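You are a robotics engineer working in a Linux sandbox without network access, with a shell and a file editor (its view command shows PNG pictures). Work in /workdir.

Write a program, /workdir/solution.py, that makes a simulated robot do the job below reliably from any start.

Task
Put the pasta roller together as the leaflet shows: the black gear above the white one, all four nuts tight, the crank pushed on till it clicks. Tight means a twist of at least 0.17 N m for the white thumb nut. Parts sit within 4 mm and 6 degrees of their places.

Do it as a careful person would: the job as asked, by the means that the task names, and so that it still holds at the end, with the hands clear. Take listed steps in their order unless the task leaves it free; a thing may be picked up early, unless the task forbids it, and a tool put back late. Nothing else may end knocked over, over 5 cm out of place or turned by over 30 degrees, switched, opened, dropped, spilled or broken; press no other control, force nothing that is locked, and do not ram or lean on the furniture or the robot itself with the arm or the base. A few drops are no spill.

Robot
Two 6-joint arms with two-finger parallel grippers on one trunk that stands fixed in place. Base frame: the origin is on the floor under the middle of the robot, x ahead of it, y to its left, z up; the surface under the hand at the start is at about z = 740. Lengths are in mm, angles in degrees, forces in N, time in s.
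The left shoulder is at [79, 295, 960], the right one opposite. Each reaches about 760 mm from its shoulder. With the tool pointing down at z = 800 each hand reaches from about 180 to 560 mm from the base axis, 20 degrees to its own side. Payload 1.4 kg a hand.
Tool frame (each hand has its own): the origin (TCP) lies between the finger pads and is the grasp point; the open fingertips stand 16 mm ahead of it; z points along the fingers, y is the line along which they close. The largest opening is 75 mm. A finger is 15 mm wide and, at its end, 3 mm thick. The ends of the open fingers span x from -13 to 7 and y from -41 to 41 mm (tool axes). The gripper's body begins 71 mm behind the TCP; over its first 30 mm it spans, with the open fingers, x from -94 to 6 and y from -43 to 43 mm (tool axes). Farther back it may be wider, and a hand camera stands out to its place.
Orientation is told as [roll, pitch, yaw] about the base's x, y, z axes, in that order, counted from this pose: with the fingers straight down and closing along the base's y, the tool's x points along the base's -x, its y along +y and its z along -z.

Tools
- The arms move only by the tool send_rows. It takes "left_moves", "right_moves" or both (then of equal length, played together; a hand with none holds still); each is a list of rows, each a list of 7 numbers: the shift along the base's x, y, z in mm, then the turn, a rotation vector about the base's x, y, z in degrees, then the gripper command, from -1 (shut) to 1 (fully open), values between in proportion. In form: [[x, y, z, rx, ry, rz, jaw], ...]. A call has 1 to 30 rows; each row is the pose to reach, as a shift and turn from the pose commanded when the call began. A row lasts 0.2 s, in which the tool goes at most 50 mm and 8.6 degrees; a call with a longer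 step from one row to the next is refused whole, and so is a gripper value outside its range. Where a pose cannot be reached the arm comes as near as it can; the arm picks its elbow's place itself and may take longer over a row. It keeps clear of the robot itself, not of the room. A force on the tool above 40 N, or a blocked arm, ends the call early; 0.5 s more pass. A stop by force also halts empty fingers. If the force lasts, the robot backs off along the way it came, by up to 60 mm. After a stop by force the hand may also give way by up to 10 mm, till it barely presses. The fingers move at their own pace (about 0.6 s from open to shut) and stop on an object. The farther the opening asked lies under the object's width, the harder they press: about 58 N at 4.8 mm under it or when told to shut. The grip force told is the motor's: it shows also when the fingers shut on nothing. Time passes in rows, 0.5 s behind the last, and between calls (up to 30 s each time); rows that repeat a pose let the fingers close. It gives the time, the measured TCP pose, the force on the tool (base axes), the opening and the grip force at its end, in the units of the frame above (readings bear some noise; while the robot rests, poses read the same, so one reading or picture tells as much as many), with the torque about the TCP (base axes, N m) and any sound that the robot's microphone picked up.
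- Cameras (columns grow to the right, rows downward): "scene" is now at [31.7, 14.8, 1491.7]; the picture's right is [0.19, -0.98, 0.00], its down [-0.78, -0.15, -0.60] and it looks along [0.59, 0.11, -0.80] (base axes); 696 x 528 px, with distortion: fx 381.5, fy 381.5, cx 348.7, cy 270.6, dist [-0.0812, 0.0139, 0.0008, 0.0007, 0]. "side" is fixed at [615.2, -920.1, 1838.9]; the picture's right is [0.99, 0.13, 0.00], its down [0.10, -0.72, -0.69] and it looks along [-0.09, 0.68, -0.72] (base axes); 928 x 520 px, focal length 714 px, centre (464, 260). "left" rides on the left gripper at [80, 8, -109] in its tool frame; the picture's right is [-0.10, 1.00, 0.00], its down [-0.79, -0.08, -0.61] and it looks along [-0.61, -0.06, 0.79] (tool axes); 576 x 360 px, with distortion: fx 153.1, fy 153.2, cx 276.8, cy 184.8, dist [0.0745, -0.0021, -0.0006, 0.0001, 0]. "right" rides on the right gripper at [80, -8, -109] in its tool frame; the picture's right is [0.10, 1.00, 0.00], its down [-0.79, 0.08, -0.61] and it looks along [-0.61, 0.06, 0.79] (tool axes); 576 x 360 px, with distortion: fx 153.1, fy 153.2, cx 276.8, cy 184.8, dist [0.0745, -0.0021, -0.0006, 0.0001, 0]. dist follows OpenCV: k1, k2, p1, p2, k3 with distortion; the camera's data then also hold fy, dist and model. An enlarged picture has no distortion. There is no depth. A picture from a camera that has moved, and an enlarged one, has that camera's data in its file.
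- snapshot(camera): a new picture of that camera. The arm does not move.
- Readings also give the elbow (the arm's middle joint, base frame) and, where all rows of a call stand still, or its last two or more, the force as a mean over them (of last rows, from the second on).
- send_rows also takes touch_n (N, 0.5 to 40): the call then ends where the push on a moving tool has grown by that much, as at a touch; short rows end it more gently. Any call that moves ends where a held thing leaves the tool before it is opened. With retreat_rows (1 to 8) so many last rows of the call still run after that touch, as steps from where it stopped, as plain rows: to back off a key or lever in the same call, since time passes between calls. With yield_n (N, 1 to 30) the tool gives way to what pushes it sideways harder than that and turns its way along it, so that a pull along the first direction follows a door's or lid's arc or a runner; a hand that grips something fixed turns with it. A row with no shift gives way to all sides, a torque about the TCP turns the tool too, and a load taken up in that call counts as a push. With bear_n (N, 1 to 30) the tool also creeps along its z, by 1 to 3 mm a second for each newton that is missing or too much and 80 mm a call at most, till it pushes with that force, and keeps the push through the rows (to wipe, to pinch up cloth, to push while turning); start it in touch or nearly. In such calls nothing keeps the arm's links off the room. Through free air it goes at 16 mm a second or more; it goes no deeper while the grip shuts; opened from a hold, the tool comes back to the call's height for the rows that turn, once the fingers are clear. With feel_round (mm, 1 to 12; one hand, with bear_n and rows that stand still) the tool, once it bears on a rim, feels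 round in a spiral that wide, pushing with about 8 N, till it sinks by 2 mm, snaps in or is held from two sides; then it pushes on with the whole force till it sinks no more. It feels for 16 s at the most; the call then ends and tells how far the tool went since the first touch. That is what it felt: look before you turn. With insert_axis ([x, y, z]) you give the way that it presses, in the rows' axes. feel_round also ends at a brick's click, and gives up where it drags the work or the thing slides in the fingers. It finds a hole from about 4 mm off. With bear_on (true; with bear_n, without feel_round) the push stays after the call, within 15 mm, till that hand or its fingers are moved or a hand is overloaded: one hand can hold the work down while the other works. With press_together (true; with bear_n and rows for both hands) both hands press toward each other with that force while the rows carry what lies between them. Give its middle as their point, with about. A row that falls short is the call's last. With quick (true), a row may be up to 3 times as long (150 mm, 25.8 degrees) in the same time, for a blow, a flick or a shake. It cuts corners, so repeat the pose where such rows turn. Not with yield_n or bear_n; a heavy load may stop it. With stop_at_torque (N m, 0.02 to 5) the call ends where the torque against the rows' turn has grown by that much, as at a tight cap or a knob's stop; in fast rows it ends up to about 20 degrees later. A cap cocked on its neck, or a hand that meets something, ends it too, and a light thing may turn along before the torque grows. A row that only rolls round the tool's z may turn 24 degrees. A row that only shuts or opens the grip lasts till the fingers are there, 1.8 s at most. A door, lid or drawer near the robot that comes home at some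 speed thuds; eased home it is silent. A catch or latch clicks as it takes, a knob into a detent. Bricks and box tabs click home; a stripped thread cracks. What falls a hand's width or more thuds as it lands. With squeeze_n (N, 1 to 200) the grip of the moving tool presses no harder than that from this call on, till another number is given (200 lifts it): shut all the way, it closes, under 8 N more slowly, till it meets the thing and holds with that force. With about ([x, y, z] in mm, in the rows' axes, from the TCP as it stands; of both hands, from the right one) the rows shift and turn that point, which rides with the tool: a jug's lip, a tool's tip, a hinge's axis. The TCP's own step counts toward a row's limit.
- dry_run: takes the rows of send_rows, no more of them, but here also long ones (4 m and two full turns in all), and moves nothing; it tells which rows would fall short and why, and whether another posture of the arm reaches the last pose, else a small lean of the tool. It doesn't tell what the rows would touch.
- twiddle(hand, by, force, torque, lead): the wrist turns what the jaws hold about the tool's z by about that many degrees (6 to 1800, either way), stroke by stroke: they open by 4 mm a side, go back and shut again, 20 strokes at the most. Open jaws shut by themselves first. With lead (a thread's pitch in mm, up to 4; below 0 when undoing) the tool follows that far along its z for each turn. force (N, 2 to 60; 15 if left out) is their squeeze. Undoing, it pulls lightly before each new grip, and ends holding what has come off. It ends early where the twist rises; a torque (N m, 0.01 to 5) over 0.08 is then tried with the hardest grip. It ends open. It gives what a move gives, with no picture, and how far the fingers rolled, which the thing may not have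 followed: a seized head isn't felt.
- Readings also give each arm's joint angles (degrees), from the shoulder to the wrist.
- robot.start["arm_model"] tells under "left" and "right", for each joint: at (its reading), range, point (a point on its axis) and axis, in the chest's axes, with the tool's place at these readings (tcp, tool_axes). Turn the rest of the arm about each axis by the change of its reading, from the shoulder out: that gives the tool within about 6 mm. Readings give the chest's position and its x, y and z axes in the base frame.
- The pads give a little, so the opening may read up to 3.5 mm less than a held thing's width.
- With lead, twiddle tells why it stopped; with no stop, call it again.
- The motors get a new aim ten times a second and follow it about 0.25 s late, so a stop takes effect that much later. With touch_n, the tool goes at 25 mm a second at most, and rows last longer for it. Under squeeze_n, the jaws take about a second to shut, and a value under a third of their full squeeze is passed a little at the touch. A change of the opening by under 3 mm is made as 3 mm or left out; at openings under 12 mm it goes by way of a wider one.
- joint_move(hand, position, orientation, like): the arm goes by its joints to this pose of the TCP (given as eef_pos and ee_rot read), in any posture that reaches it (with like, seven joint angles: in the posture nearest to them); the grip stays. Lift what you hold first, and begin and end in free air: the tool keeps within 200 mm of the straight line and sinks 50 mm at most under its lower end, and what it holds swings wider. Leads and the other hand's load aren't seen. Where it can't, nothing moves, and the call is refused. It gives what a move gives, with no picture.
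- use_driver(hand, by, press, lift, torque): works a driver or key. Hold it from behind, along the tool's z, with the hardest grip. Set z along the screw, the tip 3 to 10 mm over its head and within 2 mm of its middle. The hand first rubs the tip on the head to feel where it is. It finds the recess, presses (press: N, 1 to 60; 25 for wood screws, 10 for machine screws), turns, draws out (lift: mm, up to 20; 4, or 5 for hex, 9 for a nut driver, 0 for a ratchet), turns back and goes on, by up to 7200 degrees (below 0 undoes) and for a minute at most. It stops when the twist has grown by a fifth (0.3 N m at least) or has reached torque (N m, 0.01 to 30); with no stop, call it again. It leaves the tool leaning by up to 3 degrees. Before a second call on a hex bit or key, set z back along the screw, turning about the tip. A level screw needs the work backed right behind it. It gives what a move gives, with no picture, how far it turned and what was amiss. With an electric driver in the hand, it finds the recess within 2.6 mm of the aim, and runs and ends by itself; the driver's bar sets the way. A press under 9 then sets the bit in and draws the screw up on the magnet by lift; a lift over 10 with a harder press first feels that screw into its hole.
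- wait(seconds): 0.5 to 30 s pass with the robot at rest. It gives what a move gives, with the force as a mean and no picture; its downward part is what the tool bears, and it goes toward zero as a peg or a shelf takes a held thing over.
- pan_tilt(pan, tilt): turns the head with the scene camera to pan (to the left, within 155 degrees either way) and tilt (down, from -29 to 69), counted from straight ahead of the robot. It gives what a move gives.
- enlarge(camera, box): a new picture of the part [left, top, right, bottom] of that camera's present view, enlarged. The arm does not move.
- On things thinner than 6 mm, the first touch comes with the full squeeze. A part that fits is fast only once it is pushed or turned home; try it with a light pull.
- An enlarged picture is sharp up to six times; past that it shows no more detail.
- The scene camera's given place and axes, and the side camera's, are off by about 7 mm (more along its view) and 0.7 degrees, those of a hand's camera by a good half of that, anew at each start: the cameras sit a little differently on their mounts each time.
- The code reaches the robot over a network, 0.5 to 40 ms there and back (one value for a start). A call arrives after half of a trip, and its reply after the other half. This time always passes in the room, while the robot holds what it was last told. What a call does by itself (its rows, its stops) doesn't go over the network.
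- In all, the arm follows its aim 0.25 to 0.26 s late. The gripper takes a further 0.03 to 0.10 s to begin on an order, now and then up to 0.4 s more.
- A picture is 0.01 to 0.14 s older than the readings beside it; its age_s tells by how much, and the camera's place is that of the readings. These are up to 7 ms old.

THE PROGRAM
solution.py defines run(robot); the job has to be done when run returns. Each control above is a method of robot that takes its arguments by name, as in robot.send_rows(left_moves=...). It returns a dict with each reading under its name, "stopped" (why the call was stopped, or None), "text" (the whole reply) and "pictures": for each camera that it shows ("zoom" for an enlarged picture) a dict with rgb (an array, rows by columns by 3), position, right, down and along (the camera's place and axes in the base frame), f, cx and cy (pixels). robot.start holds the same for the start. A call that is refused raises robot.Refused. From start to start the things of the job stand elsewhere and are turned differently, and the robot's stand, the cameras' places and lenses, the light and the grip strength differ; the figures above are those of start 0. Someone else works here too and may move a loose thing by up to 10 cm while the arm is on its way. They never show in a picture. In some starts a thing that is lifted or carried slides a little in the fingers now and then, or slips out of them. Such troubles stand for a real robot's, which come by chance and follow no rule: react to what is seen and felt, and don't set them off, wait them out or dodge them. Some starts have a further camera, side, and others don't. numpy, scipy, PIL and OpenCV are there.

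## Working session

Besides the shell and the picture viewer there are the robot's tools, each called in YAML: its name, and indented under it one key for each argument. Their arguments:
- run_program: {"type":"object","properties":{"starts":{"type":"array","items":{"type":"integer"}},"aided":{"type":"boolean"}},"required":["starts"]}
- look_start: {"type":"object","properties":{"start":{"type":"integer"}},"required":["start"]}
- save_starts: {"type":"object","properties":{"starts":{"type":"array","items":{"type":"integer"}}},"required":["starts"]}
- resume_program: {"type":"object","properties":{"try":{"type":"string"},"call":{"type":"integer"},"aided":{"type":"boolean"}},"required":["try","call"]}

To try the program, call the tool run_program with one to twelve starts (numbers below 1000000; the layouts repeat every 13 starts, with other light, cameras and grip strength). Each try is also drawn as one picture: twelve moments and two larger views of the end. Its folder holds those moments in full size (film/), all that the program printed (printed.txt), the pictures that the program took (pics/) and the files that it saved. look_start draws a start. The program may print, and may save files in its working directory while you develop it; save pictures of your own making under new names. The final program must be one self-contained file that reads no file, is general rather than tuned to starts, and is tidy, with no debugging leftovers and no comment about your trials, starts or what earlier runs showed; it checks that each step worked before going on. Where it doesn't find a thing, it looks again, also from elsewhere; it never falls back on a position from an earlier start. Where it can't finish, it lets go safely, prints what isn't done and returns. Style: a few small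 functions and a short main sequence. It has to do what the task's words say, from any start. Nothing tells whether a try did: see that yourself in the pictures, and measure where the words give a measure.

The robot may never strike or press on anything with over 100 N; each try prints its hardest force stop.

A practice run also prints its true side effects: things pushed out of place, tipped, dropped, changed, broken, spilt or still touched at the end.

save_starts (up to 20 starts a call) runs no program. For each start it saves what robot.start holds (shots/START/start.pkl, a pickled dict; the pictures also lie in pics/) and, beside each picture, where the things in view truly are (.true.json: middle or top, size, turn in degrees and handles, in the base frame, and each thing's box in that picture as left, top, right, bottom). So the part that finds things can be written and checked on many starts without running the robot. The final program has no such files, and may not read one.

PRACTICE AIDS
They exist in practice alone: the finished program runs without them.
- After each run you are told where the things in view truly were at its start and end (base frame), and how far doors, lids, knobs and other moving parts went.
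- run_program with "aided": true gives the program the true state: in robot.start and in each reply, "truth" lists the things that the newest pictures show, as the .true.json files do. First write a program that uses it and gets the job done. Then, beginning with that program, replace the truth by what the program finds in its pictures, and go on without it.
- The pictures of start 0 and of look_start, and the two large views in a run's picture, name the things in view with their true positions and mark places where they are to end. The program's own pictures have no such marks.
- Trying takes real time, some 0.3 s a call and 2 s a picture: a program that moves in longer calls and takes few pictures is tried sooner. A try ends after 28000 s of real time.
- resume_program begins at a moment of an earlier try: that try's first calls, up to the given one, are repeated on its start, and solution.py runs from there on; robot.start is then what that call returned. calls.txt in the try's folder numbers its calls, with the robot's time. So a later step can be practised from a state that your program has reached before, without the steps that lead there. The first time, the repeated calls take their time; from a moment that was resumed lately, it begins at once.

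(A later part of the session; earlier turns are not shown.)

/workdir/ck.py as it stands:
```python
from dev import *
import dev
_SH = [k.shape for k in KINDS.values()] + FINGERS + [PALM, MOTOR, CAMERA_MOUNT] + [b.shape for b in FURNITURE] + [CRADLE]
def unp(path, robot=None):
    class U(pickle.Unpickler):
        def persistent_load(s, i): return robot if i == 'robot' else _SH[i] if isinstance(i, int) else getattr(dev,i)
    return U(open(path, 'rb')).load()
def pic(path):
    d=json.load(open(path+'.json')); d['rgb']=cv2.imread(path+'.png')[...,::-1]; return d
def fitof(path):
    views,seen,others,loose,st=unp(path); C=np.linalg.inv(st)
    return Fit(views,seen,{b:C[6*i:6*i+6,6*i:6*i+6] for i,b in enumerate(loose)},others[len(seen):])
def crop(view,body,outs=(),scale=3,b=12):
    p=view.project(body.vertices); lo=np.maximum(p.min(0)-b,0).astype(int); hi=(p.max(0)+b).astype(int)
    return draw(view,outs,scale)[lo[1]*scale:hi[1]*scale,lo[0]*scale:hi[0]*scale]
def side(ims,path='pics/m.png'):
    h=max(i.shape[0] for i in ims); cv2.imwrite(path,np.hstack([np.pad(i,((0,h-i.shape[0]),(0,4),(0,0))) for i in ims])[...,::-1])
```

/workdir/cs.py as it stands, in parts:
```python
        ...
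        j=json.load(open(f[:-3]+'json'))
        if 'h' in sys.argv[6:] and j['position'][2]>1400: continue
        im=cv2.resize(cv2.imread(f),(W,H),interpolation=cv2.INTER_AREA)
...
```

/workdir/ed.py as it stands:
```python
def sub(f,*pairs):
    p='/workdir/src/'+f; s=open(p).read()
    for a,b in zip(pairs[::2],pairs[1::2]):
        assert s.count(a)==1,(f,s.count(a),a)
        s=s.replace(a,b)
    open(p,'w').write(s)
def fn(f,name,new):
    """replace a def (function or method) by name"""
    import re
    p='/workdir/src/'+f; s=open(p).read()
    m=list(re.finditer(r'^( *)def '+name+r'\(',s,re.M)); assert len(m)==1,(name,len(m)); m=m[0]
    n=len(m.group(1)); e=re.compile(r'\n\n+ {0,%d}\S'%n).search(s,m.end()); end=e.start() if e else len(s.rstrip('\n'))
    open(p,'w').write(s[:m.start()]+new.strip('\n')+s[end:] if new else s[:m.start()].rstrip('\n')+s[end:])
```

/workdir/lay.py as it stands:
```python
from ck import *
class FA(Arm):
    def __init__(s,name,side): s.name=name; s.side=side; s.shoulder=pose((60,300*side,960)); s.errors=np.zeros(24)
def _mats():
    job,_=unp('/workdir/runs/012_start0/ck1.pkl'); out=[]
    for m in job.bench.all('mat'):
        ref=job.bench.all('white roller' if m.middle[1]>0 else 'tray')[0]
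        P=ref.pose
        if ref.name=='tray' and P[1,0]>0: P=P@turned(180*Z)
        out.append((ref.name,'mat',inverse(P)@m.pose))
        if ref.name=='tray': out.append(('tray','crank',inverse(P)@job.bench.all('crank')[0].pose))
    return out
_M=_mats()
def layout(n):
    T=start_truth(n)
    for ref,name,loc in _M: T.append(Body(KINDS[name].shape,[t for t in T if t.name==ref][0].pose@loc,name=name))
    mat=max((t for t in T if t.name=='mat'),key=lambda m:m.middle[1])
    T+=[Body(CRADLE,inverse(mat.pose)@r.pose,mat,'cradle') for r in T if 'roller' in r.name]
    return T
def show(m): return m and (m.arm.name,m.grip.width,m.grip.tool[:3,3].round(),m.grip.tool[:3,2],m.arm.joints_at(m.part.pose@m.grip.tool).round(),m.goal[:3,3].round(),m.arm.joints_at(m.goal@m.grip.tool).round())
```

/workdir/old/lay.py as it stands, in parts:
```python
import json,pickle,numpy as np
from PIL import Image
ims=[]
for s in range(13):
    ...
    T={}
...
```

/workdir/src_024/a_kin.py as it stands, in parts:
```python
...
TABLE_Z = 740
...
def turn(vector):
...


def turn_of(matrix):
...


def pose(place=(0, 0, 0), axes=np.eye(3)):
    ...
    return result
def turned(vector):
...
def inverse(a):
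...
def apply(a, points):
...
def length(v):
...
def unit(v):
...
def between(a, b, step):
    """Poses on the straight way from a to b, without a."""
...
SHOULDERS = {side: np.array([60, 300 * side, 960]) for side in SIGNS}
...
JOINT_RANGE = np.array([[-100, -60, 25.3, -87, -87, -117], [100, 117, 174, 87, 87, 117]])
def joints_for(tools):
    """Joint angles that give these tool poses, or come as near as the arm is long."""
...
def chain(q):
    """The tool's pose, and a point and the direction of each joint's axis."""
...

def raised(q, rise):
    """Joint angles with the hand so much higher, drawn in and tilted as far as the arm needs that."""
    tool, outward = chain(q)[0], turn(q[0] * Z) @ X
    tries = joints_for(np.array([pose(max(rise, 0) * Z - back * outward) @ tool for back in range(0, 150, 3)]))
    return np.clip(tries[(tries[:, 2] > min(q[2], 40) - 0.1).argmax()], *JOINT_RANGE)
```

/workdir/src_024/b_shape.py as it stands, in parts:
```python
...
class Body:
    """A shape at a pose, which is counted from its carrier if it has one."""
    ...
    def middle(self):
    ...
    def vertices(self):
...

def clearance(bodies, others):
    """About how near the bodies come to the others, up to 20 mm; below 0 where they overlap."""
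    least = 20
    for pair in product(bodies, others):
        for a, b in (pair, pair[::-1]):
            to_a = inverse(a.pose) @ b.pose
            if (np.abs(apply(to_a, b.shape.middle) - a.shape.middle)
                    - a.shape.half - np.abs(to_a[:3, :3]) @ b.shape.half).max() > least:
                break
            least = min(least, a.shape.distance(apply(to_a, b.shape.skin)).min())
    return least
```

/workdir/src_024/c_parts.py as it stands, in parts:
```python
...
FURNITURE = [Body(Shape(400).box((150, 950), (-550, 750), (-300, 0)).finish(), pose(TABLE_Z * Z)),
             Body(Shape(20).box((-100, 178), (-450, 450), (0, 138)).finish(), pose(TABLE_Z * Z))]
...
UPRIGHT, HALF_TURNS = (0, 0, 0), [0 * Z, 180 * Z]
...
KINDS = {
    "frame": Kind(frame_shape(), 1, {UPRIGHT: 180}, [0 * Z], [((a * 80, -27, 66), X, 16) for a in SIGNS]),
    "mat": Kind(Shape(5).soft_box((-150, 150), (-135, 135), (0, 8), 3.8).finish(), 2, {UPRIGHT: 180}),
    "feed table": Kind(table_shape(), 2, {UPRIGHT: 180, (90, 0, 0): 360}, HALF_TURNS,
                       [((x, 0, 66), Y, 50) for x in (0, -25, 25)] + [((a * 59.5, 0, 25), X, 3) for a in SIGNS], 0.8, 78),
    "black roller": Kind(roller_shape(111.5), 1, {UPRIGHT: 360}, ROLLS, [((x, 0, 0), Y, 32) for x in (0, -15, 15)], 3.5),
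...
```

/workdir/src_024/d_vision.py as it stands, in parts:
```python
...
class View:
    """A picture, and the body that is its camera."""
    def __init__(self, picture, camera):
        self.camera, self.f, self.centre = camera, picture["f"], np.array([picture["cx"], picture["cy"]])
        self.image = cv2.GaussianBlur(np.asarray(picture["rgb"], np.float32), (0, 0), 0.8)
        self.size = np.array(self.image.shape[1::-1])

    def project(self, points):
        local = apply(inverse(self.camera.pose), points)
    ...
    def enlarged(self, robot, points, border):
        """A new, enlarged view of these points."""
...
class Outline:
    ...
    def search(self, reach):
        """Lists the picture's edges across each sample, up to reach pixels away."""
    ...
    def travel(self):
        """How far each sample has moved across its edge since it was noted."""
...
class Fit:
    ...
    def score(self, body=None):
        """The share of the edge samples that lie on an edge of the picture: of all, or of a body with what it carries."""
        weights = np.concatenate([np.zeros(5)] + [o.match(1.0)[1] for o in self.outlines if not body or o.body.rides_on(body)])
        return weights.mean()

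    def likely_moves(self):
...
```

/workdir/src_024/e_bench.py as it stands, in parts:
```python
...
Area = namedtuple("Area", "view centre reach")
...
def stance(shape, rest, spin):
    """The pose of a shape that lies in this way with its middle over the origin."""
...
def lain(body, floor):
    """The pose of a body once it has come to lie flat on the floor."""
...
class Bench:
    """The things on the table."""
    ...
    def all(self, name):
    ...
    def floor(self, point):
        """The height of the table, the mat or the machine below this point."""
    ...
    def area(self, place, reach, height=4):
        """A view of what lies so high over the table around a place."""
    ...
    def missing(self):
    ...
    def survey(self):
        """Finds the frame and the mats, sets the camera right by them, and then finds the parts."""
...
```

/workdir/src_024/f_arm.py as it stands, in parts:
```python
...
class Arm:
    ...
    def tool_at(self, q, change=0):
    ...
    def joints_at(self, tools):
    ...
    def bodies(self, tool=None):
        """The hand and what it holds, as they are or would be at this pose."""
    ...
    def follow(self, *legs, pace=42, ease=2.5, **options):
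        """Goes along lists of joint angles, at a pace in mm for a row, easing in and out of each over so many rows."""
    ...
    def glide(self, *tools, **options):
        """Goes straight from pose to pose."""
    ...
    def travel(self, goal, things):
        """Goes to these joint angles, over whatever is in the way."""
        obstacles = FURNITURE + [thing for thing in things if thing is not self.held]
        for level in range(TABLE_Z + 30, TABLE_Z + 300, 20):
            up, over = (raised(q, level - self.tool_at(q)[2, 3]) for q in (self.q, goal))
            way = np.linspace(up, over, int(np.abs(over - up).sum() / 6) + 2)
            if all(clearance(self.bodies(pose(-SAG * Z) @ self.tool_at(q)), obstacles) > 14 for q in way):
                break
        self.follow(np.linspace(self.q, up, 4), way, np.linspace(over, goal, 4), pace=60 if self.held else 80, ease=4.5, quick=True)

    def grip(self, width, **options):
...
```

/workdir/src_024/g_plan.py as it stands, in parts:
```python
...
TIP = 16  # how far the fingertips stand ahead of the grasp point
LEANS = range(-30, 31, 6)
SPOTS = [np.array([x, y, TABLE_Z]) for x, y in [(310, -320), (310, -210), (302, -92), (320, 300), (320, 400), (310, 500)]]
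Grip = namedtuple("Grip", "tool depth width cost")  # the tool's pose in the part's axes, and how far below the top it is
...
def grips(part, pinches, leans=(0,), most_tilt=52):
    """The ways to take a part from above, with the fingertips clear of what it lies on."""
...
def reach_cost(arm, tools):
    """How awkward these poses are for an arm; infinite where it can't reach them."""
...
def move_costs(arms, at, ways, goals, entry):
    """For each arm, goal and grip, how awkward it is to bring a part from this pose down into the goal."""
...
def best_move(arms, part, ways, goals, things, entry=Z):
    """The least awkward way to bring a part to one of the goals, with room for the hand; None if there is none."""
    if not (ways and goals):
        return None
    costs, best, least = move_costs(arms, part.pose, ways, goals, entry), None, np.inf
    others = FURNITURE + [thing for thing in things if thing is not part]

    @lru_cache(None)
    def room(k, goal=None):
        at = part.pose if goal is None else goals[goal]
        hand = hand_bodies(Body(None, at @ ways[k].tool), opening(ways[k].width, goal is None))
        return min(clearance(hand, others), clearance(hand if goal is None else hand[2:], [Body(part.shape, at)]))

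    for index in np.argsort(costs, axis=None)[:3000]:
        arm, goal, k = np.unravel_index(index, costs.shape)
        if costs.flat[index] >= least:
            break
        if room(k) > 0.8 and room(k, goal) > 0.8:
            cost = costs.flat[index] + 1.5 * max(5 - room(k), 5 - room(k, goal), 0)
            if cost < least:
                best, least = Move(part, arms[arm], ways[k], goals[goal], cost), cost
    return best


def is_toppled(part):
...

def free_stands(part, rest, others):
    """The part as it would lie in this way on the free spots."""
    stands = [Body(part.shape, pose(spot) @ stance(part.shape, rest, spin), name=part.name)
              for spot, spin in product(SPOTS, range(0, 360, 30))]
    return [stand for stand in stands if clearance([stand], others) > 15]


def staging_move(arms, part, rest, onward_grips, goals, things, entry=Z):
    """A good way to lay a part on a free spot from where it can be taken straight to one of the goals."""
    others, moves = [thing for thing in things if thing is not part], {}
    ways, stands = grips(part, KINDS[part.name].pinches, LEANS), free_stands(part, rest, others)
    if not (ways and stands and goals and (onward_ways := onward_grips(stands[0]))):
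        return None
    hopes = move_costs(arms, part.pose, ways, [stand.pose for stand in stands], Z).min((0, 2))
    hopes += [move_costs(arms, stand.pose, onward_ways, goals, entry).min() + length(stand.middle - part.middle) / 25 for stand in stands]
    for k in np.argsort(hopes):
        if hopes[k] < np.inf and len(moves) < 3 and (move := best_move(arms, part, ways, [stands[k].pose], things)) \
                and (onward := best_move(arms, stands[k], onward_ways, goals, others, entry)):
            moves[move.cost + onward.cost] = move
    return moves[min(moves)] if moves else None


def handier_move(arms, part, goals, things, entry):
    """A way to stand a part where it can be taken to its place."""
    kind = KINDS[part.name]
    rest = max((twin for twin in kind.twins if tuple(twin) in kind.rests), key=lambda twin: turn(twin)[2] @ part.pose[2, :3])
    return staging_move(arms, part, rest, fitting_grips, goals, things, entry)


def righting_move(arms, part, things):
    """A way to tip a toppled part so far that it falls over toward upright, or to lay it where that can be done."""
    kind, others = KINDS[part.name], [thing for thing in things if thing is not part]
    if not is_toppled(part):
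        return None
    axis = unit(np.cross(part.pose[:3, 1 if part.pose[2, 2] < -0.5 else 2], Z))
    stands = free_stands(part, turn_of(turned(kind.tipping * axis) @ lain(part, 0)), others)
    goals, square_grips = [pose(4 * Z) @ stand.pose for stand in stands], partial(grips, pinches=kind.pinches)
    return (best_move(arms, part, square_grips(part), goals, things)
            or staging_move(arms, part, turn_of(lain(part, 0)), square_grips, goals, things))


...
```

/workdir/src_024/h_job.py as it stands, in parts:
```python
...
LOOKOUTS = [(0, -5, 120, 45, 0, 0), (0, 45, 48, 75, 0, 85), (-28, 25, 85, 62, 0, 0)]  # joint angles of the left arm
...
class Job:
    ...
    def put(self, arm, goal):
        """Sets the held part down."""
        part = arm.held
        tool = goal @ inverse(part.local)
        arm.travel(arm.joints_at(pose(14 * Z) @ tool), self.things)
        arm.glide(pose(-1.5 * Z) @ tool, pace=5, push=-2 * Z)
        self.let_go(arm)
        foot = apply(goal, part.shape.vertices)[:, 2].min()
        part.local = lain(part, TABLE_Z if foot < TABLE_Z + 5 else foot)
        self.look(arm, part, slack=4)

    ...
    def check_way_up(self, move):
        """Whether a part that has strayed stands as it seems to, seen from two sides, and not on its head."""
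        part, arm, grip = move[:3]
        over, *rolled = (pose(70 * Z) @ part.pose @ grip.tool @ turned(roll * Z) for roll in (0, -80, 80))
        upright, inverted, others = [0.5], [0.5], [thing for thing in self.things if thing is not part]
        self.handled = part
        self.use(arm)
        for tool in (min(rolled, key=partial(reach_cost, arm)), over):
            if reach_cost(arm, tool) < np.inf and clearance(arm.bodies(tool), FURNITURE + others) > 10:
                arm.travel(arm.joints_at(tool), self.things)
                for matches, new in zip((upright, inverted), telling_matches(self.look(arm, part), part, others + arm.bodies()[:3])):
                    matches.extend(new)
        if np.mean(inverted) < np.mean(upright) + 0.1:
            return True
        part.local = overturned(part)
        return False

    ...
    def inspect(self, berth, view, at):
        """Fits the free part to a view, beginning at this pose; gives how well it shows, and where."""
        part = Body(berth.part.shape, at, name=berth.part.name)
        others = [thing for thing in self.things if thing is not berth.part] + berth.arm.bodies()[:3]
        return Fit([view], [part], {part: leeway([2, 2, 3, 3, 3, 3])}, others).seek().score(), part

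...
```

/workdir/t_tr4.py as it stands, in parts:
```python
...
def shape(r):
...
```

View /workdir/pics/m.png

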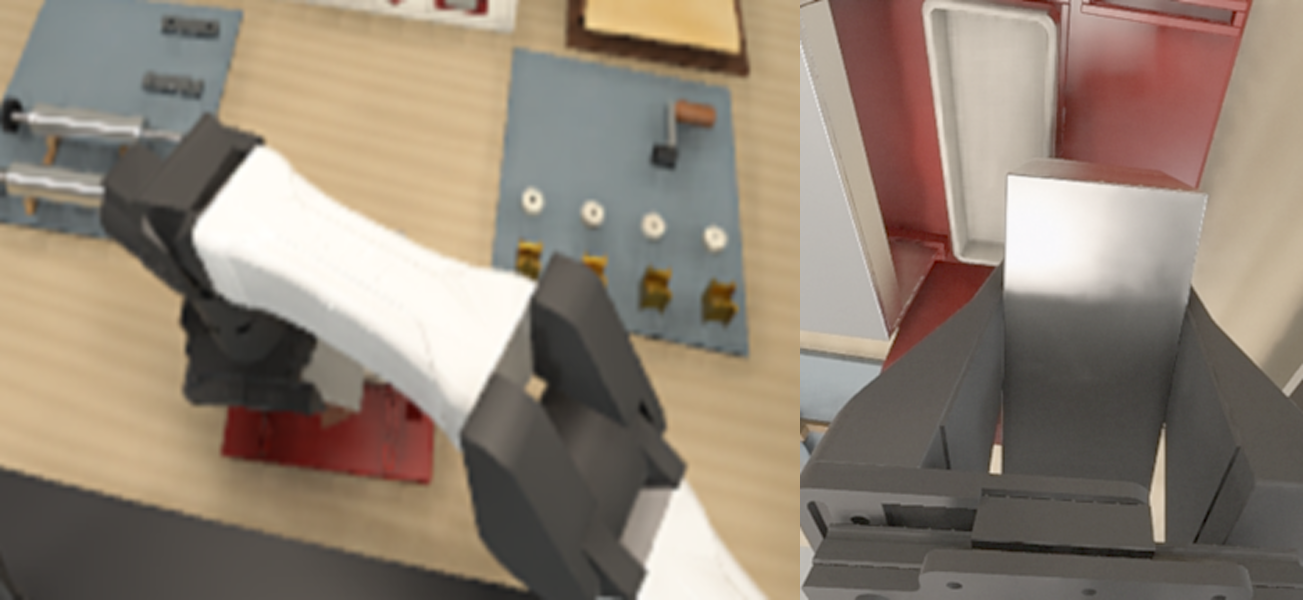

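```bash
cd /workdir && cat > t104.py <<'E'
from ck import *
q=np.array([61,48,66,67,-2,33.]); T0=chain(q)[0]
for r in range(0,200,20):
    u=raised(q,r); T=chain(u)[0]; print(r,u.round(),(apply(T,(0,0,66))-apply(T0,(0,0,66))).round())
E
python t104.py; cat mock.py
```

```text
0 [61. 48. 66. 67. -2. 33.] [0. 0. 0.]
20 [61. 47. 63. 71. -2. 33.] [ 0.  0. 20.]
40 [61. 47. 59. 75. -2. 33.] [-0.  0. 40.]
60 [61. 47. 54. 80. -2. 33.] [ 0.  0. 60.]
80 [61. 47. 49. 85. -2. 33.] [ 0. -0. 80.]
100 [61. 49. 41. 87. -2. 33.] [ 9. 17. 98.]
120 [61. 46. 42. 87. -2. 33.] [  9.  17. 117.]
140 [61. 43. 42. 87. -2. 33.] [ 11.  20. 137.]
160 [61. 41. 41. 87. -2. 33.] [ 14.  25. 158.]
180 [61. 38. 41. 87. -2. 33.] [ 14.  25. 179.]
"""python mock.py LAYOUT [fail-rate]: runs the tidy program against an ideal robot, without vision."""
from lay import *
import dev,random,copy
n=int(sys.argv[1]); rate=float(sys.argv[2]) if len(sys.argv)>2 else 0; random.seed(n)
class R:
    class Refused(Exception): pass
    def __init__(s):
        s.start=pickle.load(open(f'shots/{n}/start.pkl','rb')); s.T={h:rd(s.start,h) for h in ('left','right')}; s.w={'left':75,'right':75}; s.t=0; s.n=0; s.k=0; s.pics=0
    def r(s,dt,stopped=None,text='',m=0):
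        s.t+=dt; s.n+=1; d=dict(stopped=stopped,text=text,pictures={'scene':s.start['pictures']['scene'],'zoom':s.start['pictures']['left']})
        for h,T in s.T.items():
            d.update({h+'_eef_pos':T[:3,3].tolist(),h+'_ee_rot':Rotation.from_matrix(T[:3,:3]@DOWN).as_euler('xyz',degrees=True).tolist(),h+'_grip_width':s.w[h],h+'_moment':[0,0,m],h+'_contact_force':[0,0,0]})
        return d
    def send_rows(s,**k):
        h='left' if 'left_moves' in k else 'right'; rows=np.array(k[h+'_moves']); assert len(rows)<=30 and abs(rows[:,6]).max()<=1
        P=[pose()]+[pose(r[:3],turn(r[3:6])) for r in rows]; f=3 if k.get('quick') else 1
        for a,b in zip(P,P[1:]): d=difference(a,b); assert length(d[:3])<=50*f and length(d[3:])<=8.6*f,d
        s.T[h]=pose(s.T[h][:3,3]+rows[-1,:3],P[-1][:3,:3]@s.T[h][:3,:3]); w=(rows[-1,6]+1)*37.5
        s.w[h]=w if w>0.01 else s.want
        s.k+='stop_at_torque' in k
        if 'stop_at_torque' in k and s.k%11==0: return s.r(3,'torque')
        return s.r(.2*len(rows)+.5,'random' if random.random()<rate else None,'heard: snap\n' if random.random()<.3 else '',0.5*(s.k%11==0 and s.k>0))
    def wait(s,seconds): return s.r(seconds)
    def joint_move(s,**k): return s.r(.7)
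    def pan_tilt(s,**k): return s.r(1)
    def snapshot(s,**k): return s.r(0)
    def enlarge(s,**k): s.pics+=1; return s.r(0)
r=R(); dev.log=lambda *a:0
dev.STIFFNESS*=1e4; dev.TRAIL*=1e-3; dev.PLAY*=0
def init(s,views,seen,loose,others=()):
    assert all(isinstance(v,View) for v in views); s.loose=list(loose); s.priors=[b.local for b in loose]; s.hessian=block_diag(*[np.linalg.inv(x) for x in loose.values()])+np.eye(6*len(loose)); s.outlines=[]
Fit.__init__=init; Fit.seek=lambda s,*a:s; Fit.refine=lambda s,*a:s; Fit.score=lambda s,*a:0.1 if random.random()<rate else .9
Bench.survey=lambda s:s.things.extend(layout(n))
Bench.review=lambda s,*a:None
_t=Job.take
def take(s,m): r.want=m.grip.width; _t(s,m)
Job.take=take
_i=Setback.__init__
Setback.__init__=lambda s,*a:(print('  SB',*a) if a[0]!='torque' else 0) or None
if hasattr(dev,'run'): dev.run(r)
else:
    job=Job(r)
    for k,st in enumerate(steps(job)): t=time.time(); st(); print(k,r.n,'%.0fs cpu %.0f;'%(r.t,time.time()-t),end=' ')
print('calls',r.n,'pics',r.pics,'time %.0f'%r.t)
```

```bash
cd /workdir
cat > t100.py <<'E'
from ck import *
d='runs/024_start100/pics/'
class Fake:
    def __init__(s,d,ks,w='011_scene'): s.W=pic(d+w); s.P=[pic(d+'%03d_zoom'%k) for k in ks if os.path.exists(d+'%03d_zoom.png'%k)]
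    def pan_tilt(s,**k): pass
    def snapshot(s,camera): return {'pictures':{'scene':s.W}}
    def enlarge(s,camera,box):
        W=s.W
        def bx(p): k=W['f']/p['f']; h,w=p['rgb'].shape[:2]; return np.array([-p['cx'],-p['cy'],w-p['cx'],h-p['cy']])*k+[W['cx'],W['cy']]*2
        return {'pictures':{'zoom':min(s.P,key=lambda p:length(bx(p)-box))}}
old=Bench.candidate; C=[]
def cand(self,*a):
    r=old(self,*a); C.append(r); return r
Bench.candidate=cand
of=Bench.find
def find(self,name,areas,least,*a):
    C.clear(); r=of(self,name,areas,least,*a); L=[]
    for s,b in sorted(C,key=lambda c:-c[0]):
        if all(length(b.middle-x.middle)>15 or b.pose[2,2]*x.pose[2,2]<.5 and abs(b.pose[2,2]-x.pose[2,2])>.5 for _,x in L): L.append((s,b))
    print(name,least,*['%d%s%s z%d'%(100*s,'*'*(b in r),b.middle[:2].round().astype(int),round(b.pose[2,2])) for s,b in L[:KINDS[name].count+2]]); return r
Bench.find=find
if __name__=='__main__':
    b=Bench(Fake(d,range(12,28))); b.survey(); print(b.missing())
E
python t100.py; python - <<'E'
from ck import *
for q in LOOKOUTS+[(45, -2, 100, 82, 0, 0)]:
    T=pose(SHOULDERS[1])@chain(np.array(q,float))[0]; C=T@pose((80,8,-109),np.c_[[-0.1,1,0],[-0.79,-0.08,-0.61],[-0.61,-0.06,0.79]])
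    def fl(u,v): r=C[:3,:3]@(u,v,1); return (C[:3,3]+r*(745-C[2,3])/r[2])[:2].round()
    print(q,T[:3,3].round(),C[:3,3].round(),[fl(u,v) for u,v in ((0,-.9),(0,-.5),(0,-.15),(-.9,-.5),(.9,-.5))])
E
```

```text
frame 0.45 76*[540 136] z1 31[512 371] z1 30[512 418] z1
mat 0.45 70*[543 441] z1 69[558 420] z1 54[657 424] z1 50[642 440] z1
mat 0.68 23[556 424] z1 18[575 421] z1 16[557 511] z1 16[566 439] z1
feed table 0.68 65[586 482] z1 56[675 482] z1 36[426 427] z1 35[427 399] z1
black roller 0.68 65[509 420] z1 0[509 448] z1 0[439 428] z1
white roller 0.68 60[439 429] z1 31[562 295] z1 28[632 298] z1
tray 0.68 39[654 307] z1 35[685 338] z1 35[565 474] z1
crank 0.68 38[493 324] z1 37[466 389] z1 35[505 496] z1
bridge 0.68 84*[664 346] z1 84*[584 347] z1
block 0.68 45[577 540] z1 44[665 446] z1 43[686 556] z1 42[642 430] z1 41[625 417] z1 39[571 448] z1
nut 0.68 53[525 532] z1 47[436 354] z1 46[510 528] z1 44[668 447] z1 44[692 560] z1 42[438 518] z1
mat 0.57 23[556 424] z1 18[575 421] z1 16[566 439] z1 15[636 438] z1
feed table 0.57 65*[586 482] z1 56[675 482] z1 36[426 427] z1 35[427 399] z1
black roller 0.57 65*[509 420] z1 0[509 448] z1 0[439 428] z1
white roller 0.57 60*[439 429] z1 38[409 423] z1 33[409 387] z1
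tray 0.57 39[654 307] z1 39[678 510] z1 36[668 475] z1
crank 0.57 35[441 398] z1 33[669 482] z1 27[469 402] z1
block 0.57 43[688 557] z1 34[672 574] z1 31[666 447] z1 25[690 431] z1
nut 0.57 44[692 560] z1 43[668 447] z1 39[683 457] z1 37[681 428] z1 33[425 374] z1 31[524 532] z1
mat 0.5 50[345 424] z1 47[ 333 -398] z1 46[342 245] z1 46[344 359] z1
feed table 0.5 60*[680 485] z1 36[ 631 -252] z1 36[ 455 -120] z1 35[422 394] z1
tray 0.5 43[440 758] z1 43[639 252] z1 42[658 258] z1
crank 0.5 81*[ 610 -264] z1 38[673 271] z1 38[383 688] z1
block 0.5 71*[ 428 -222] z1 71*[ 426 -289] z1 69*[431 -88] z1 68*[ 429 -155] z1 43[740  31] z1 43[388 700] z1
nut 0.5 49[425 466] z1 39[434 523] z1 39[425 374] z1 38[ 736 -328] z1 38[412 383] z1 37[ 738 -143] z1
['mat', 'tray', 'nut']
(0, -5, 120, 45, 0, 0) [345. 300. 933.] [ 233.  308. 1008.] [array([307., 310.]), array([392., 302.]), array([537., 289.]), array([364.,  63.]), array([421., 558.])]
(0, 45, 48, 75, 0, 85) [561. 256. 958.] [ 523.  177. 1061.] [array([586., 153.]), array([602., 240.]), array([625., 359.]), array([932., 193.]), array([370., 274.])]
(-28, 25, 85, 62, 0, 0) [389. 125. 928.] [ 309.  177. 1025.] [array([326., 170.]), array([392., 126.]), array([488.,  62.]), array([260., -70.]), array([528., 328.])]
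(45, -2, 100, 82, 0, 0) [ 214.  454. 1009.] [ 152.  403. 1118.] [array([129., 386.]), array([208., 450.]), array([313., 536.]), array([403., 212.]), array([ 13., 688.])]
```

save_starts:
  starts: [1000,1001,1002,1003,1004,1005,1006,1007,1008,1009,1010,1011,1012,1013,1014,1015,1016,1017,1018,1019]

```text
shots/1000: start.pkl, pics/000_scene.true.json, pics/000_right.true.json, pics/000_left.true.json, pics/000_side.true.json
shots/1001: start.pkl, pics/000_scene.true.json, pics/000_right.true.json, pics/000_left.true.json, pics/000_side.true.json
shots/1002: start.pkl, pics/000_scene.true.json, pics/000_right.true.json, pics/000_left.true.json, pics/000_side.true.json
shots/1003: start.pkl, pics/000_scene.true.json, pics/000_right.true.json, pics/000_left.true.json, pics/000_side.true.json
shots/1004: start.pkl, pics/000_scene.true.json, pics/000_right.true.json, pics/000_left.true.json, pics/000_side.true.json
shots/1005: start.pkl, pics/000_scene.true.json, pics/000_right.true.json, pics/000_left.true.json, pics/000_side.true.json
shots/1006: start.pkl, pics/000_scene.true.json, pics/000_right.true.json, pics/000_left.true.json, pics/000_side.true.json
shots/1007: start.pkl, pics/000_scene.true.json, pics/000_right.true.json, pics/000_left.true.json, pics/000_side.true.json
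shots/1008: start.pkl, pics/000_scene.true.json, pics/000_right.true.json, pics/000_left.true.json, pics/000_side.true.json
shots/1009: start.pkl, pics/000_scene.true.json, pics/000_right.true.json, pics/000_left.true.json, pics/000_side.true.json
shots/1010: start.pkl, pics/000_scene.true.json, pics/000_right.true.json, pics/000_left.true.json, pics/000_side.true.json
shots/1011: start.pkl, pics/000_scene.true.json, pics/000_right.true.json, pics/000_left.true.json, pics/000_side.true.json
shots/1012: start.pkl, pics/000_scene.true.json, pics/000_right.true.json, pics/000_left.true.json, pics/000_side.true.json
shots/1013: start.pkl, pics/000_scene.true.json, pics/000_right.true.json, pics/000_left.true.json, pics/000_side.true.json
shots/1014: start.pkl, pics/000_scene.true.json, pics/000_right.true.json, pics/000_left.true.json, pics/000_side.true.json
shots/1015: start.pkl, pics/000_scene.true.json, pics/000_right.true.json, pics/000_left.true.json, pics/000_side.true.json
shots/1016: start.pkl, pics/000_scene.true.json, pics/000_right.true.json, pics/000_left.true.json, pics/000_side.true.json
shots/1017: start.pkl, pics/000_scene.true.json, pics/000_right.true.json, pics/000_left.true.json, pics/000_side.true.json
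shots/1018: start.pkl, pics/000_scene.true.json, pics/000_right.true.json, pics/000_left.true.json, pics/000_side.true.json
shots/1019: start.pkl, pics/000_scene.true.json, pics/000_right.true.json, pics/000_left.true.json, pics/000_side.true.json
```

```bash
cd /workdir; python - <<'E'
from t100 import *
for n in range(1000,1020):
    print(*['%d/%d'%(im.mean(),100*(im.min(2)>248).mean()) for im in [cv2.imread(f'shots/{n}/pics/000_{c}.png') for c in ('scene','left','right')]],end=' | ')
print()
b=Bench(Fake(d,range(12,28)))
ov=b.whole.enlarged(b.robot, list(product((250, 750), (-400, 650), [TABLE_Z])), 0)
b.find('frame',[Area(ov,np.array([500,130,740]),200)],.45)
b.find('mat',[Area(ov,np.array([500,-170,740]),200)],.9)
b.find('mat',[b.area((590,-140),150)],.9)
# hand views from other runs: can the mat be found from them, with the arm's readings alone?
ims=[]
for s in (101,102,105):
    for f in sorted(glob.glob(f'runs/024_start{s}/pics/0[12]?_zoom.png')):
        p=pic(f[:-4])
        if p['position'][2]<1400 and p['position'][1]<0: ims.append(cv2.resize(p['rgb'],(480,300)))
print(len(ims))
cv2.imwrite('pics/m.png',np.vstack([np.hstack(ims[:3]),np.hstack([cv2.resize((255*(pic(d+k)['rgb']/255.)**6).astype(np.uint8),(720,540)) for k in ('012_zoom','019_zoom')])])[...,::-1])
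E
```

```text
154/0 150/0 155/0 | 165/0 141/0 124/0 | 153/1 148/0 223/50 | 153/0 155/0 155/0 | 126/0 125/0 120/0 | 134/0 136/0 136/0 | 137/1 151/0 125/0 | 155/1 164/0 156/0 | 153/0 161/0 136/0 | 107/0 113/0 120/0 | 162/6 110/0 136/0 | 149/2 160/0 127/0 | 144/1 153/0 125/0 | 144/2 110/0 136/1 | 139/0 127/0 131/0 | 134/0 159/0 129/0 | 149/1 147/0 122/0 | 138/0 149/1 136/0 | 173/0 153/0 138/0 | 163/1 115/0 139/0 | 
frame 0.45 76*[540 136] z1
mat 0.9 41[ 551 -199] z1 40[ 536 -183] z1 32[ 613 -200] z1 26[ 650 -111] z1
mat 0.9 37[ 596 -201] z1 25[ 716 -116] z1 25[ 628 -187] z1 24[ 731 -130] z1
9
```

View /workdir/pics/m.png

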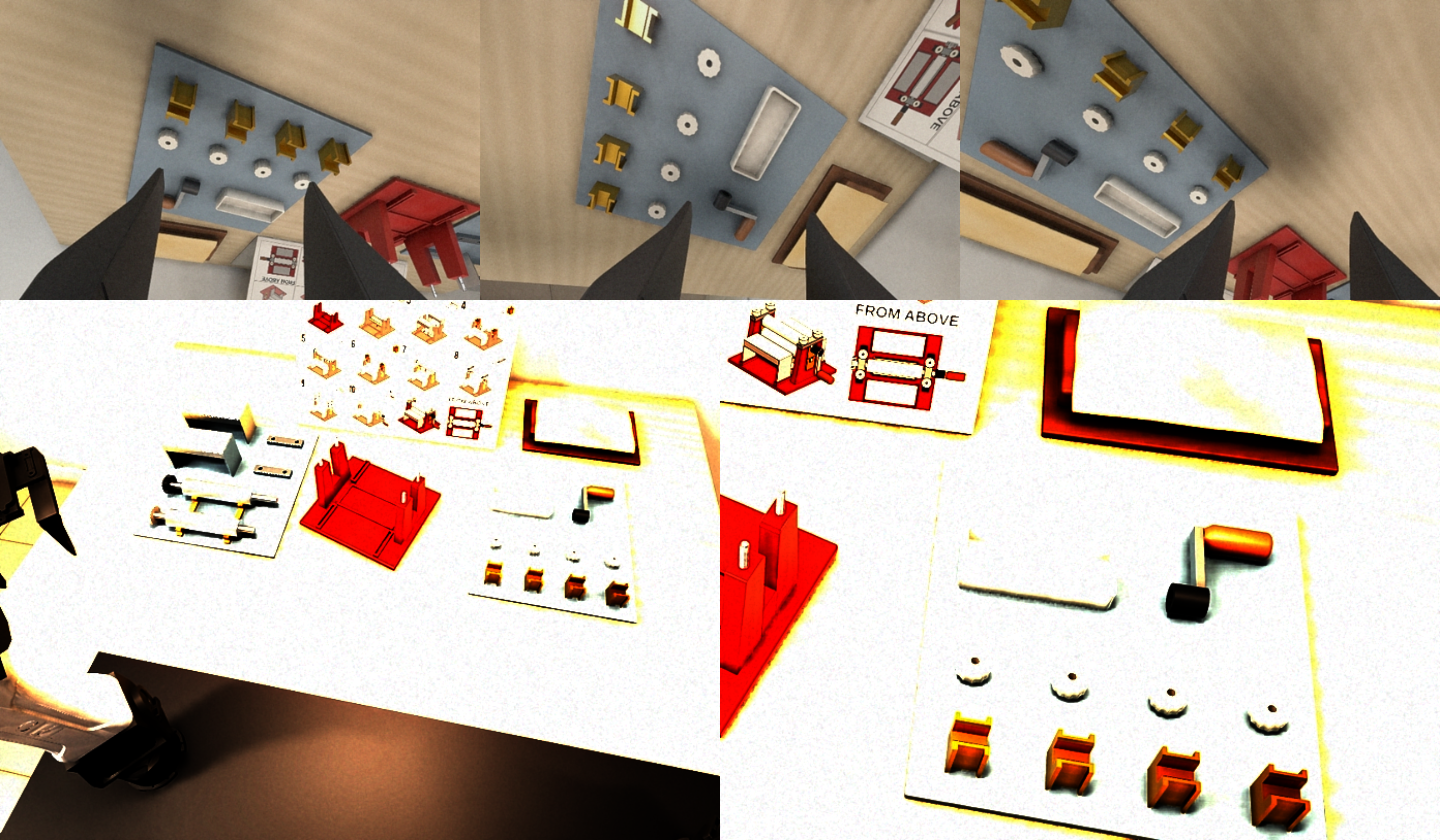

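```bash
cd /workdir && cat > t100b.py <<'E'
from t100 import *
oi=View.__init__
G,K=float(sys.argv[1]),float(sys.argv[2])
def init(s,p,c):
    oi(s,p,c); s.image=s.image+G*np.maximum(s.image-K,0)
View.__init__=init
b=Bench(Fake(d,range(12,28))); b.survey(); print(b.missing())
E
python t100b.py 2 235 | grep -v " 0.68" | cut -c1-130; echo; python t100b.py 4 244 | grep -v " 0.68"| cut -c1-130
```

```text
frame 0.45 75*[540 135] z1 33[512 419] z1 33[625 322] z1
mat 0.45 72*[543 441] z1 71[558 420] z1 60[657 419] z1 54[642 440] z1
feed table 0.57 63*[673 481] z1 50[451 -73] z1 42[429 401] z1 34[ 666 -268] z1
white roller 0.57 66*[440 430] z1 46[413 423] z1 39[410 378] z1
tray 0.57 43[ 405 -104] z1 43[654 307] z1 37[431 -72] z1
nut 0.57 51[424 466] z1 47[423 377] z1 41[504 522] z1 38[ 488 -219] z1 38[ 486 -284] z1 38[ 601 -248] z1
tray 0.5 49[651 302] z1 48[ 277 -499] z1 47[638 252] z1
nut 0.5 56[425 467] z1 46[435 523] z1 45[ 734 -144] z1 45[424 377] z1 44[504 522] z1 41[ 486 -284] z1
['tray', 'nut']

frame 0.45 74*[540 135] z1 40[589 287] z1 34[562 311] z1
mat 0.45 72*[559 420] z1 71[544 441] z1 61[657 419] z1 55*[ 528 -173] z1
feed table 0.57 64*[675 481] z1 57[451 -72] z1 41[430 398] z1 37[642 457] z1
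tray 0.57 47[ 407 -105] z1 46[440 -73] z1 45[651 301] z1
nut 0.57 50[493 467] z1 45[674 411] z1 44[434 522] z1 42[471 371] z1 42[ 491 -221] z1 42[425 461] z1
tray 0.5 45[657 303] z1 45[441 758] z1 42[688 334] z1
nut 0.5 56[424 466] z1 49[423 376] z1 45[434 523] z1 45[674 411] z1 44[413 445] z1 44[ 486 -284] z1
['tray', 'nut']
```

View /workdir/shots/1002/pics/000_right.png

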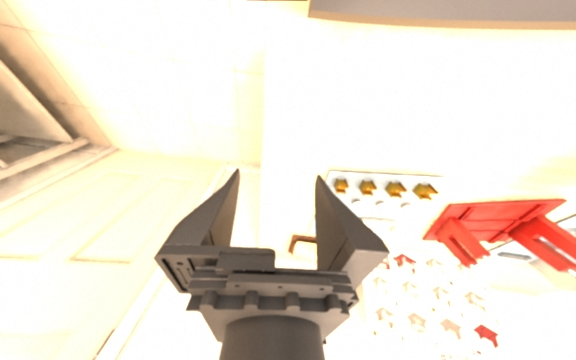

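```bash
cd /workdir && python - <<'E'
from ed import *
fn('a_kin.py','raised','''
def raised(q, rise):
    """Joint angles with the hand so much higher, tilted outward and then drawn in as far as the arm needs that."""
    tool, (outward, sideways, _) = pose(max(rise, 0) * Z) @ chain(q)[0], turn(q[0] * Z).T
    tries = joints_for(np.array([pose(tool[:3, 3] - 3 * max(k - 10, 0) * outward, turn(-min(k, 10 + k / 4) * sideways) @ tool[:3, :3])
                                 for k in range(60)]))
    easy = (tries[:, 2] > min(q[2], 40) - 0.1) & (tries[:, 3] < max(q[3], 86) + 0.1)
    return np.clip(tries[easy.argmax()], *JOINT_RANGE)
''')
sub('f_arm.py','''        self.follow(np.linspace(self.q, up, 4), way, np.linspace(over, goal, 4), pace=60 if self.held else 80, ease=4.5, quick=True)
''','''        rise, fall = ([raised(q, height) for height in np.linspace(0, level - self.tool_at(q)[2, 3], 5)] for q in (self.q, goal))
        self.follow(rise, way, fall[::-1], pace=60 if self.held else 80, ease=4.5, quick=True)
''')
sub('d_vision.py','''        self.image = cv2.GaussianBlur(np.asarray(picture["rgb"], np.float32), (0, 0), 0.8)
''','''        image = cv2.GaussianBlur(np.asarray(picture["rgb"], np.float32), (0, 0), 0.8)
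        self.glare = max(float(np.mean(image.min(2) > 248)) - 0.1, 0)  # how much of it is washed out
        self.image = image + 6 * self.glare * np.maximum(image - 244, 0)
''','''        """The share of the edge samples that lie on an edge of the picture: of all, or of a body with what it carries."""
''','''        """The share of the edge samples that lie on an edge of the picture, allowing for glare: of all of them, or of
        those of one body and what it carries."""
''','''        return weights.mean()
''','''        return weights.mean() / (1 - 0.6 * self.views[0].glare)
''')
sub('c_parts.py','{UPRIGHT: 180, (90, 0, 0): 360}, HALF_TURNS','{UPRIGHT: 180, (90, 0, 0): 360, (180, 0, 0): 180}, HALF_TURNS')
fn('g_plan.py','free_stands','''
def free_stands(part, rest, things):
    """The part as it would lie in this way on the free spots."""
    stands = [Body(part.shape, pose(spot) @ stance(part.shape, rest, spin), name=part.name)
              for spot, spin in product(SPOTS, range(0, 360, 30))]
    return [stand for stand in stands if clearance([stand], without(things, part)) > 15]


def near_stands(part, things):
    """The part as it would lie after sliding a little way over its mat, clear of the other things."""
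    mat = min((thing for thing in things if thing.name == "mat"), key=lambda mat: length(mat.middle - part.middle))
    flat, others = pose(-part.middle) @ lain(part, mat.vertices[:, 2].max()), without(things, part, mat)
    stands = [Body(part.shape, pose(part.middle + (x, y, 0), turn(spin * Z)) @ flat, name=part.name)
              for x, y, spin in product((-30, -55, -80, -120), (-30, 0, 30), range(-90, 91, 15))]
    return [stand for stand in stands if (np.abs(apply(inverse(mat.pose), stand.vertices)) < mat.shape.half - 5)[:, :2].all()
            and all(clearance([Body(part.shape, at)], others) > 14 for at in between(part.pose, stand.pose, 40))]
''')
fn('g_plan.py','staging_move','''
def staging_move(arms, part, stands, onward_grips, goals, things, entry=Z, most_lean=30):
    """A good way to lay a part as one of the stands, from where it can be taken straight to one of the goals."""
    ways, moves = grips(part, KINDS[part.name].pinches, range(-most_lean, most_lean + 1, 6)), {}
    if not (ways and stands and goals and (onward_ways := onward_grips(stands[0]))):
        return None
    hopes = move_costs(arms, part.pose, ways, [stand.pose for stand in stands], Z).min((0, 2))
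    hopes += [move_costs(arms, stand.pose, onward_ways, goals, entry).min() + length(stand.middle - part.middle) / 25 for stand in stands]
    for k in np.argsort(hopes):
        if hopes[k] < np.inf and len(moves) < 3 and (move := best_move(arms, part, ways, [stands[k].pose], things)) \\
                and (onward := best_move(arms, stands[k], onward_ways, goals, without(things, part), entry)):
            moves[move.cost + onward.cost] = move
    return moves[min(moves)] if moves else None
''')
fn('g_plan.py','handier_move','''
def handier_move(arms, part, goals, things, entry):
    """A way to stand a part where it can be taken to its place. Fingers that have to lean hold a part only by its
    edges, so it is rather slid nearer than carried like that."""
    kind = KINDS[part.name]
    rest = max((twin for twin in kind.twins if tuple(twin) in kind.rests), key=lambda twin: turn(twin)[2] @ part.pose[2, :3])
    free, near = free_stands(part, rest, things), [] if is_toppled(part) else near_stands(part, things)
    moves = (staging_move(arms, part, stands, fitting_grips, goals, things, entry, most_lean)
             for stands, most_lean in ((free, 12), (near, 30), (free, 30)))
    return next(filter(None, moves), None)
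''')
fn('g_plan.py','righting_move','''
def righting_move(arms, part, things):
    """A way to tip a toppled part so far that it falls over toward upright, or to lay it where that can be done."""
    if not is_toppled(part):
        return None
    kind, axis = KINDS[part.name], unit(np.cross(part.pose[:3, 1 if part.pose[2, 2] < -0.5 else 2], Z))
    stands = free_stands(part, turn_of(turned(kind.tipping * axis) @ lain(part, 0)), things)
    goals, square_grips = [pose(4 * Z) @ stand.pose for stand in stands], partial(grips, pinches=kind.pinches)
    return (best_move(arms, part, square_grips(part), goals, things)
            or staging_move(arms, part, free_stands(part, turn_of(lain(part, 0)), things), square_grips, goals, things))
''')
sub('g_plan.py','LEANS = range(-30, 31, 6)\n','','others = FURNITURE + [thing for thing in things if thing is not part]','others = FURNITURE + without(things, part)')
sub('b_shape.py','''def clearance(bodies, others):''','''def without(bodies, *left_out):
    return [body for body in bodies if body not in left_out]


def clearance(bodies, others):''')
sub('f_arm.py','FURNITURE + [thing for thing in things if thing is not self.held]','FURNITURE + without(things, self.held)')
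sub('h_job.py','[thing for thing in self.things if thing is not part]','without(self.things, part)','[thing for thing in self.things if thing is not berth.part]','without(self.things, berth.part)',
'''        """Sets the held part down."""
        part = arm.held
        tool = goal @ inverse(part.local)
        arm.travel(arm.joints_at(pose(14 * Z) @ tool), self.things)
''','''        """Sets the held part down. Where the way is short and free, the part stays just over the floor."""
        part = arm.held
        tool, obstacles = goal @ inverse(part.local), FURNITURE + without(self.things, part)
        low_way = pose(8 * Z) @ arm.tool.pose, pose(8 * Z) @ tool
        if length((goal - part.pose)[:3, 3]) < 130 and all(clearance(arm.bodies(at), obstacles) > 4 and reach_cost(arm, at) < np.inf
                                                           for at in between(*low_way, 20)):
            arm.glide(*low_way, pace=18)
        else:
            arm.travel(arm.joints_at(pose(14 * Z) @ tool), self.things)
''')
E
cat lay.py; cat t_plan.py; cat src/zexp.py
```

```text
from ck import *
class FA(Arm):
    def __init__(s,name,side): s.name=name; s.side=side; s.shoulder=pose((60,300*side,960)); s.errors=np.zeros(24)
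def _mats():
    job,_=unp('/workdir/runs/012_start0/ck1.pkl'); out=[]
    for m in job.bench.all('mat'):
        ref=job.bench.all('white roller' if m.middle[1]>0 else 'tray')[0]
        P=ref.pose
        if ref.name=='tray' and P[1,0]>0: P=P@turned(180*Z)
        out.append((ref.name,'mat',inverse(P)@m.pose))
        if ref.name=='tray': out.append(('tray','crank',inverse(P)@job.bench.all('crank')[0].pose))
    return out
_M=_mats()
def layout(n):
    T=start_truth(n)
    for ref,name,loc in _M: T.append(Body(KINDS[name].shape,[t for t in T if t.name==ref][0].pose@loc,name=name))
    mat=max((t for t in T if t.name=='mat'),key=lambda m:m.middle[1])
    T+=[Body(CRADLE,inverse(mat.pose)@r.pose,mat,'cradle') for r in T if 'roller' in r.name]
    return T
def show(m): return m and (m.arm.name,m.grip.width,m.grip.tool[:3,3].round(),m.grip.tool[:3,2],m.arm.joints_at(m.part.pose@m.grip.tool).round(),m.goal[:3,3].round(),m.arm.joints_at(m.goal@m.grip.tool).round())
from lay import *
arms=[FA("left",1),FA("right",-1)]
for n in map(int,sys.argv[1:]):
    T=layout(n); F=[t for t in T if t.name=='frame'][0]; F.local=WORK_PLACE; print('start',n)
    for seat in SEATS:
        goals=[F.pose@pose(seat.place)@turned(tw) for tw in KINDS[seat.name].twins]; t=time.time()
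        p=min((x for x in T if x.name==seat.name and not x.carrier),key=lambda x:x.middle[0])
        for k in range(3):
            if m:=direct_move(arms,p,goals,T,F.pose[:3,:3]@seat.axes@(seat.depth*Z)): print(' ',seat.name,*show(m),'%.1fs'%(time.time()-t)); p.local=m.goal; p.put_on(F); break
            if m:=handier_move(arms,p,goals,T,F.pose[:3,:3]@seat.axes@(seat.depth*Z)): print('   stage',*show(m)); p.local=m.goal
            else:
                a=arms[int(p.middle[1]<0)]; tool,o=rake_pose(a,p); pull=rake_pull(a,p,o,T); p.local=pose(pull)@p.local; print('   rake',tilt_of(tool),length(pull),length((p.middle-a.shoulder[:3,3])[:2]),clearance([p],[t for t in T if t.name=='cradle']))
_RNG = np.random.default_rng(int(_re.search(r'start(\d+)', _os.getcwd()).group(1)))
@_wrap(Job, 'assemble')
def _(old, s, seat):
    tilt = _CFG.get('drop', {}).get(str(_S['start']), {}).get(seat.name)
    _S['drop'] = None if tilt is None else (tilt, _RNG.random() < _CFG.get('late', 0.3))
    old(s, seat)
@_wrap(Job, 'tighten')
def _(old, s, b):
    if not _CFG.get('loose'): old(s, b)
@_wrap(Arm, 'travel')
def _(old, s, goal, things):
    if not (s.held and s.held.name != 'frame' and _S.get('drop')): return old(s, goal, things)
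    (tilt, late), _S['drop'] = _S['drop'], None
    if late:
        old(s, s.joints_at(pose([*_RNG.uniform(-15, 15, 2), _RNG.uniform(0, 15)]) @ s.tool_at(goal)), things)
    else:
        up = s.tool_at(raised(s.q, _RNG.uniform(20, 45))); s.glide(up, pace=20)
        ts = [up @ turned(tilt * sp) for sp in _RNG.permutation(spokes(Z, 8))]
        ts = [t for t in ts if reach_cost(s, t) < 30 and clearance(s.bodies(t), FURNITURE + [x for x in things if x is not s.held]) > 5]
        if tilt and ts: s.glide(ts[0])
    log('DROP', s.held.name, late, s.held.middle.round(), s.held.pose[2, :3])
    s.grip(s.width + 6); s.glide(s.tool_at(raised(s.q, 25))); s.grip(0)
    raise Setback('forced drop')
@_wrap(None, 'telling_matches')
def _(old, *a):
    r = old(*a); log('WAYUP', *['%.2f*%d' % (x.mean(), len(x)) for x in r if len(x)]); return r
def _topple(name, rest, lift, job):
    part = min((p for p in job.bench.all(name) if not p.carrier), key=lambda p: p.middle[0])
    others = [t for t in job.things if t is not part]
    if length((part.middle - SHOULDERS[1])[:2]) > 480 and part.middle[1] > 0:
        m = best_move(job.arms, part, grips(part, KINDS[name].pinches, LEANS), [s.pose for s in free_stands(part, UPRIGHT, others)], job.things)
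        job.take(m); job.put(m.arm, m.goal)
    m = best_move(job.arms, part, grips(part, KINDS[name].pinches), [pose(lift * Z) @ s.pose for s in free_stands(part, rest, others)], job.things)
    log('DROP topple', name, rest, bool(m))
    if m:
        with suppress(Setback):
            job.take(m); job.put(m.arm, m.goal)
        job.take_stock()
bx, by, bu, nx, nu, br, tb = (partial(_topple, *a) for a in [('block', (75, 0, 0), 4), ('block', (0, 75, 0), 4), ('block', (165, 0, 0), 4), ('nut', (82, 0, 0), 4), ('nut', (160, 0, 0), 4), ('bridge', (0, 72, 0), 9), ('feed table', (70, 0, 0), 4)])
```

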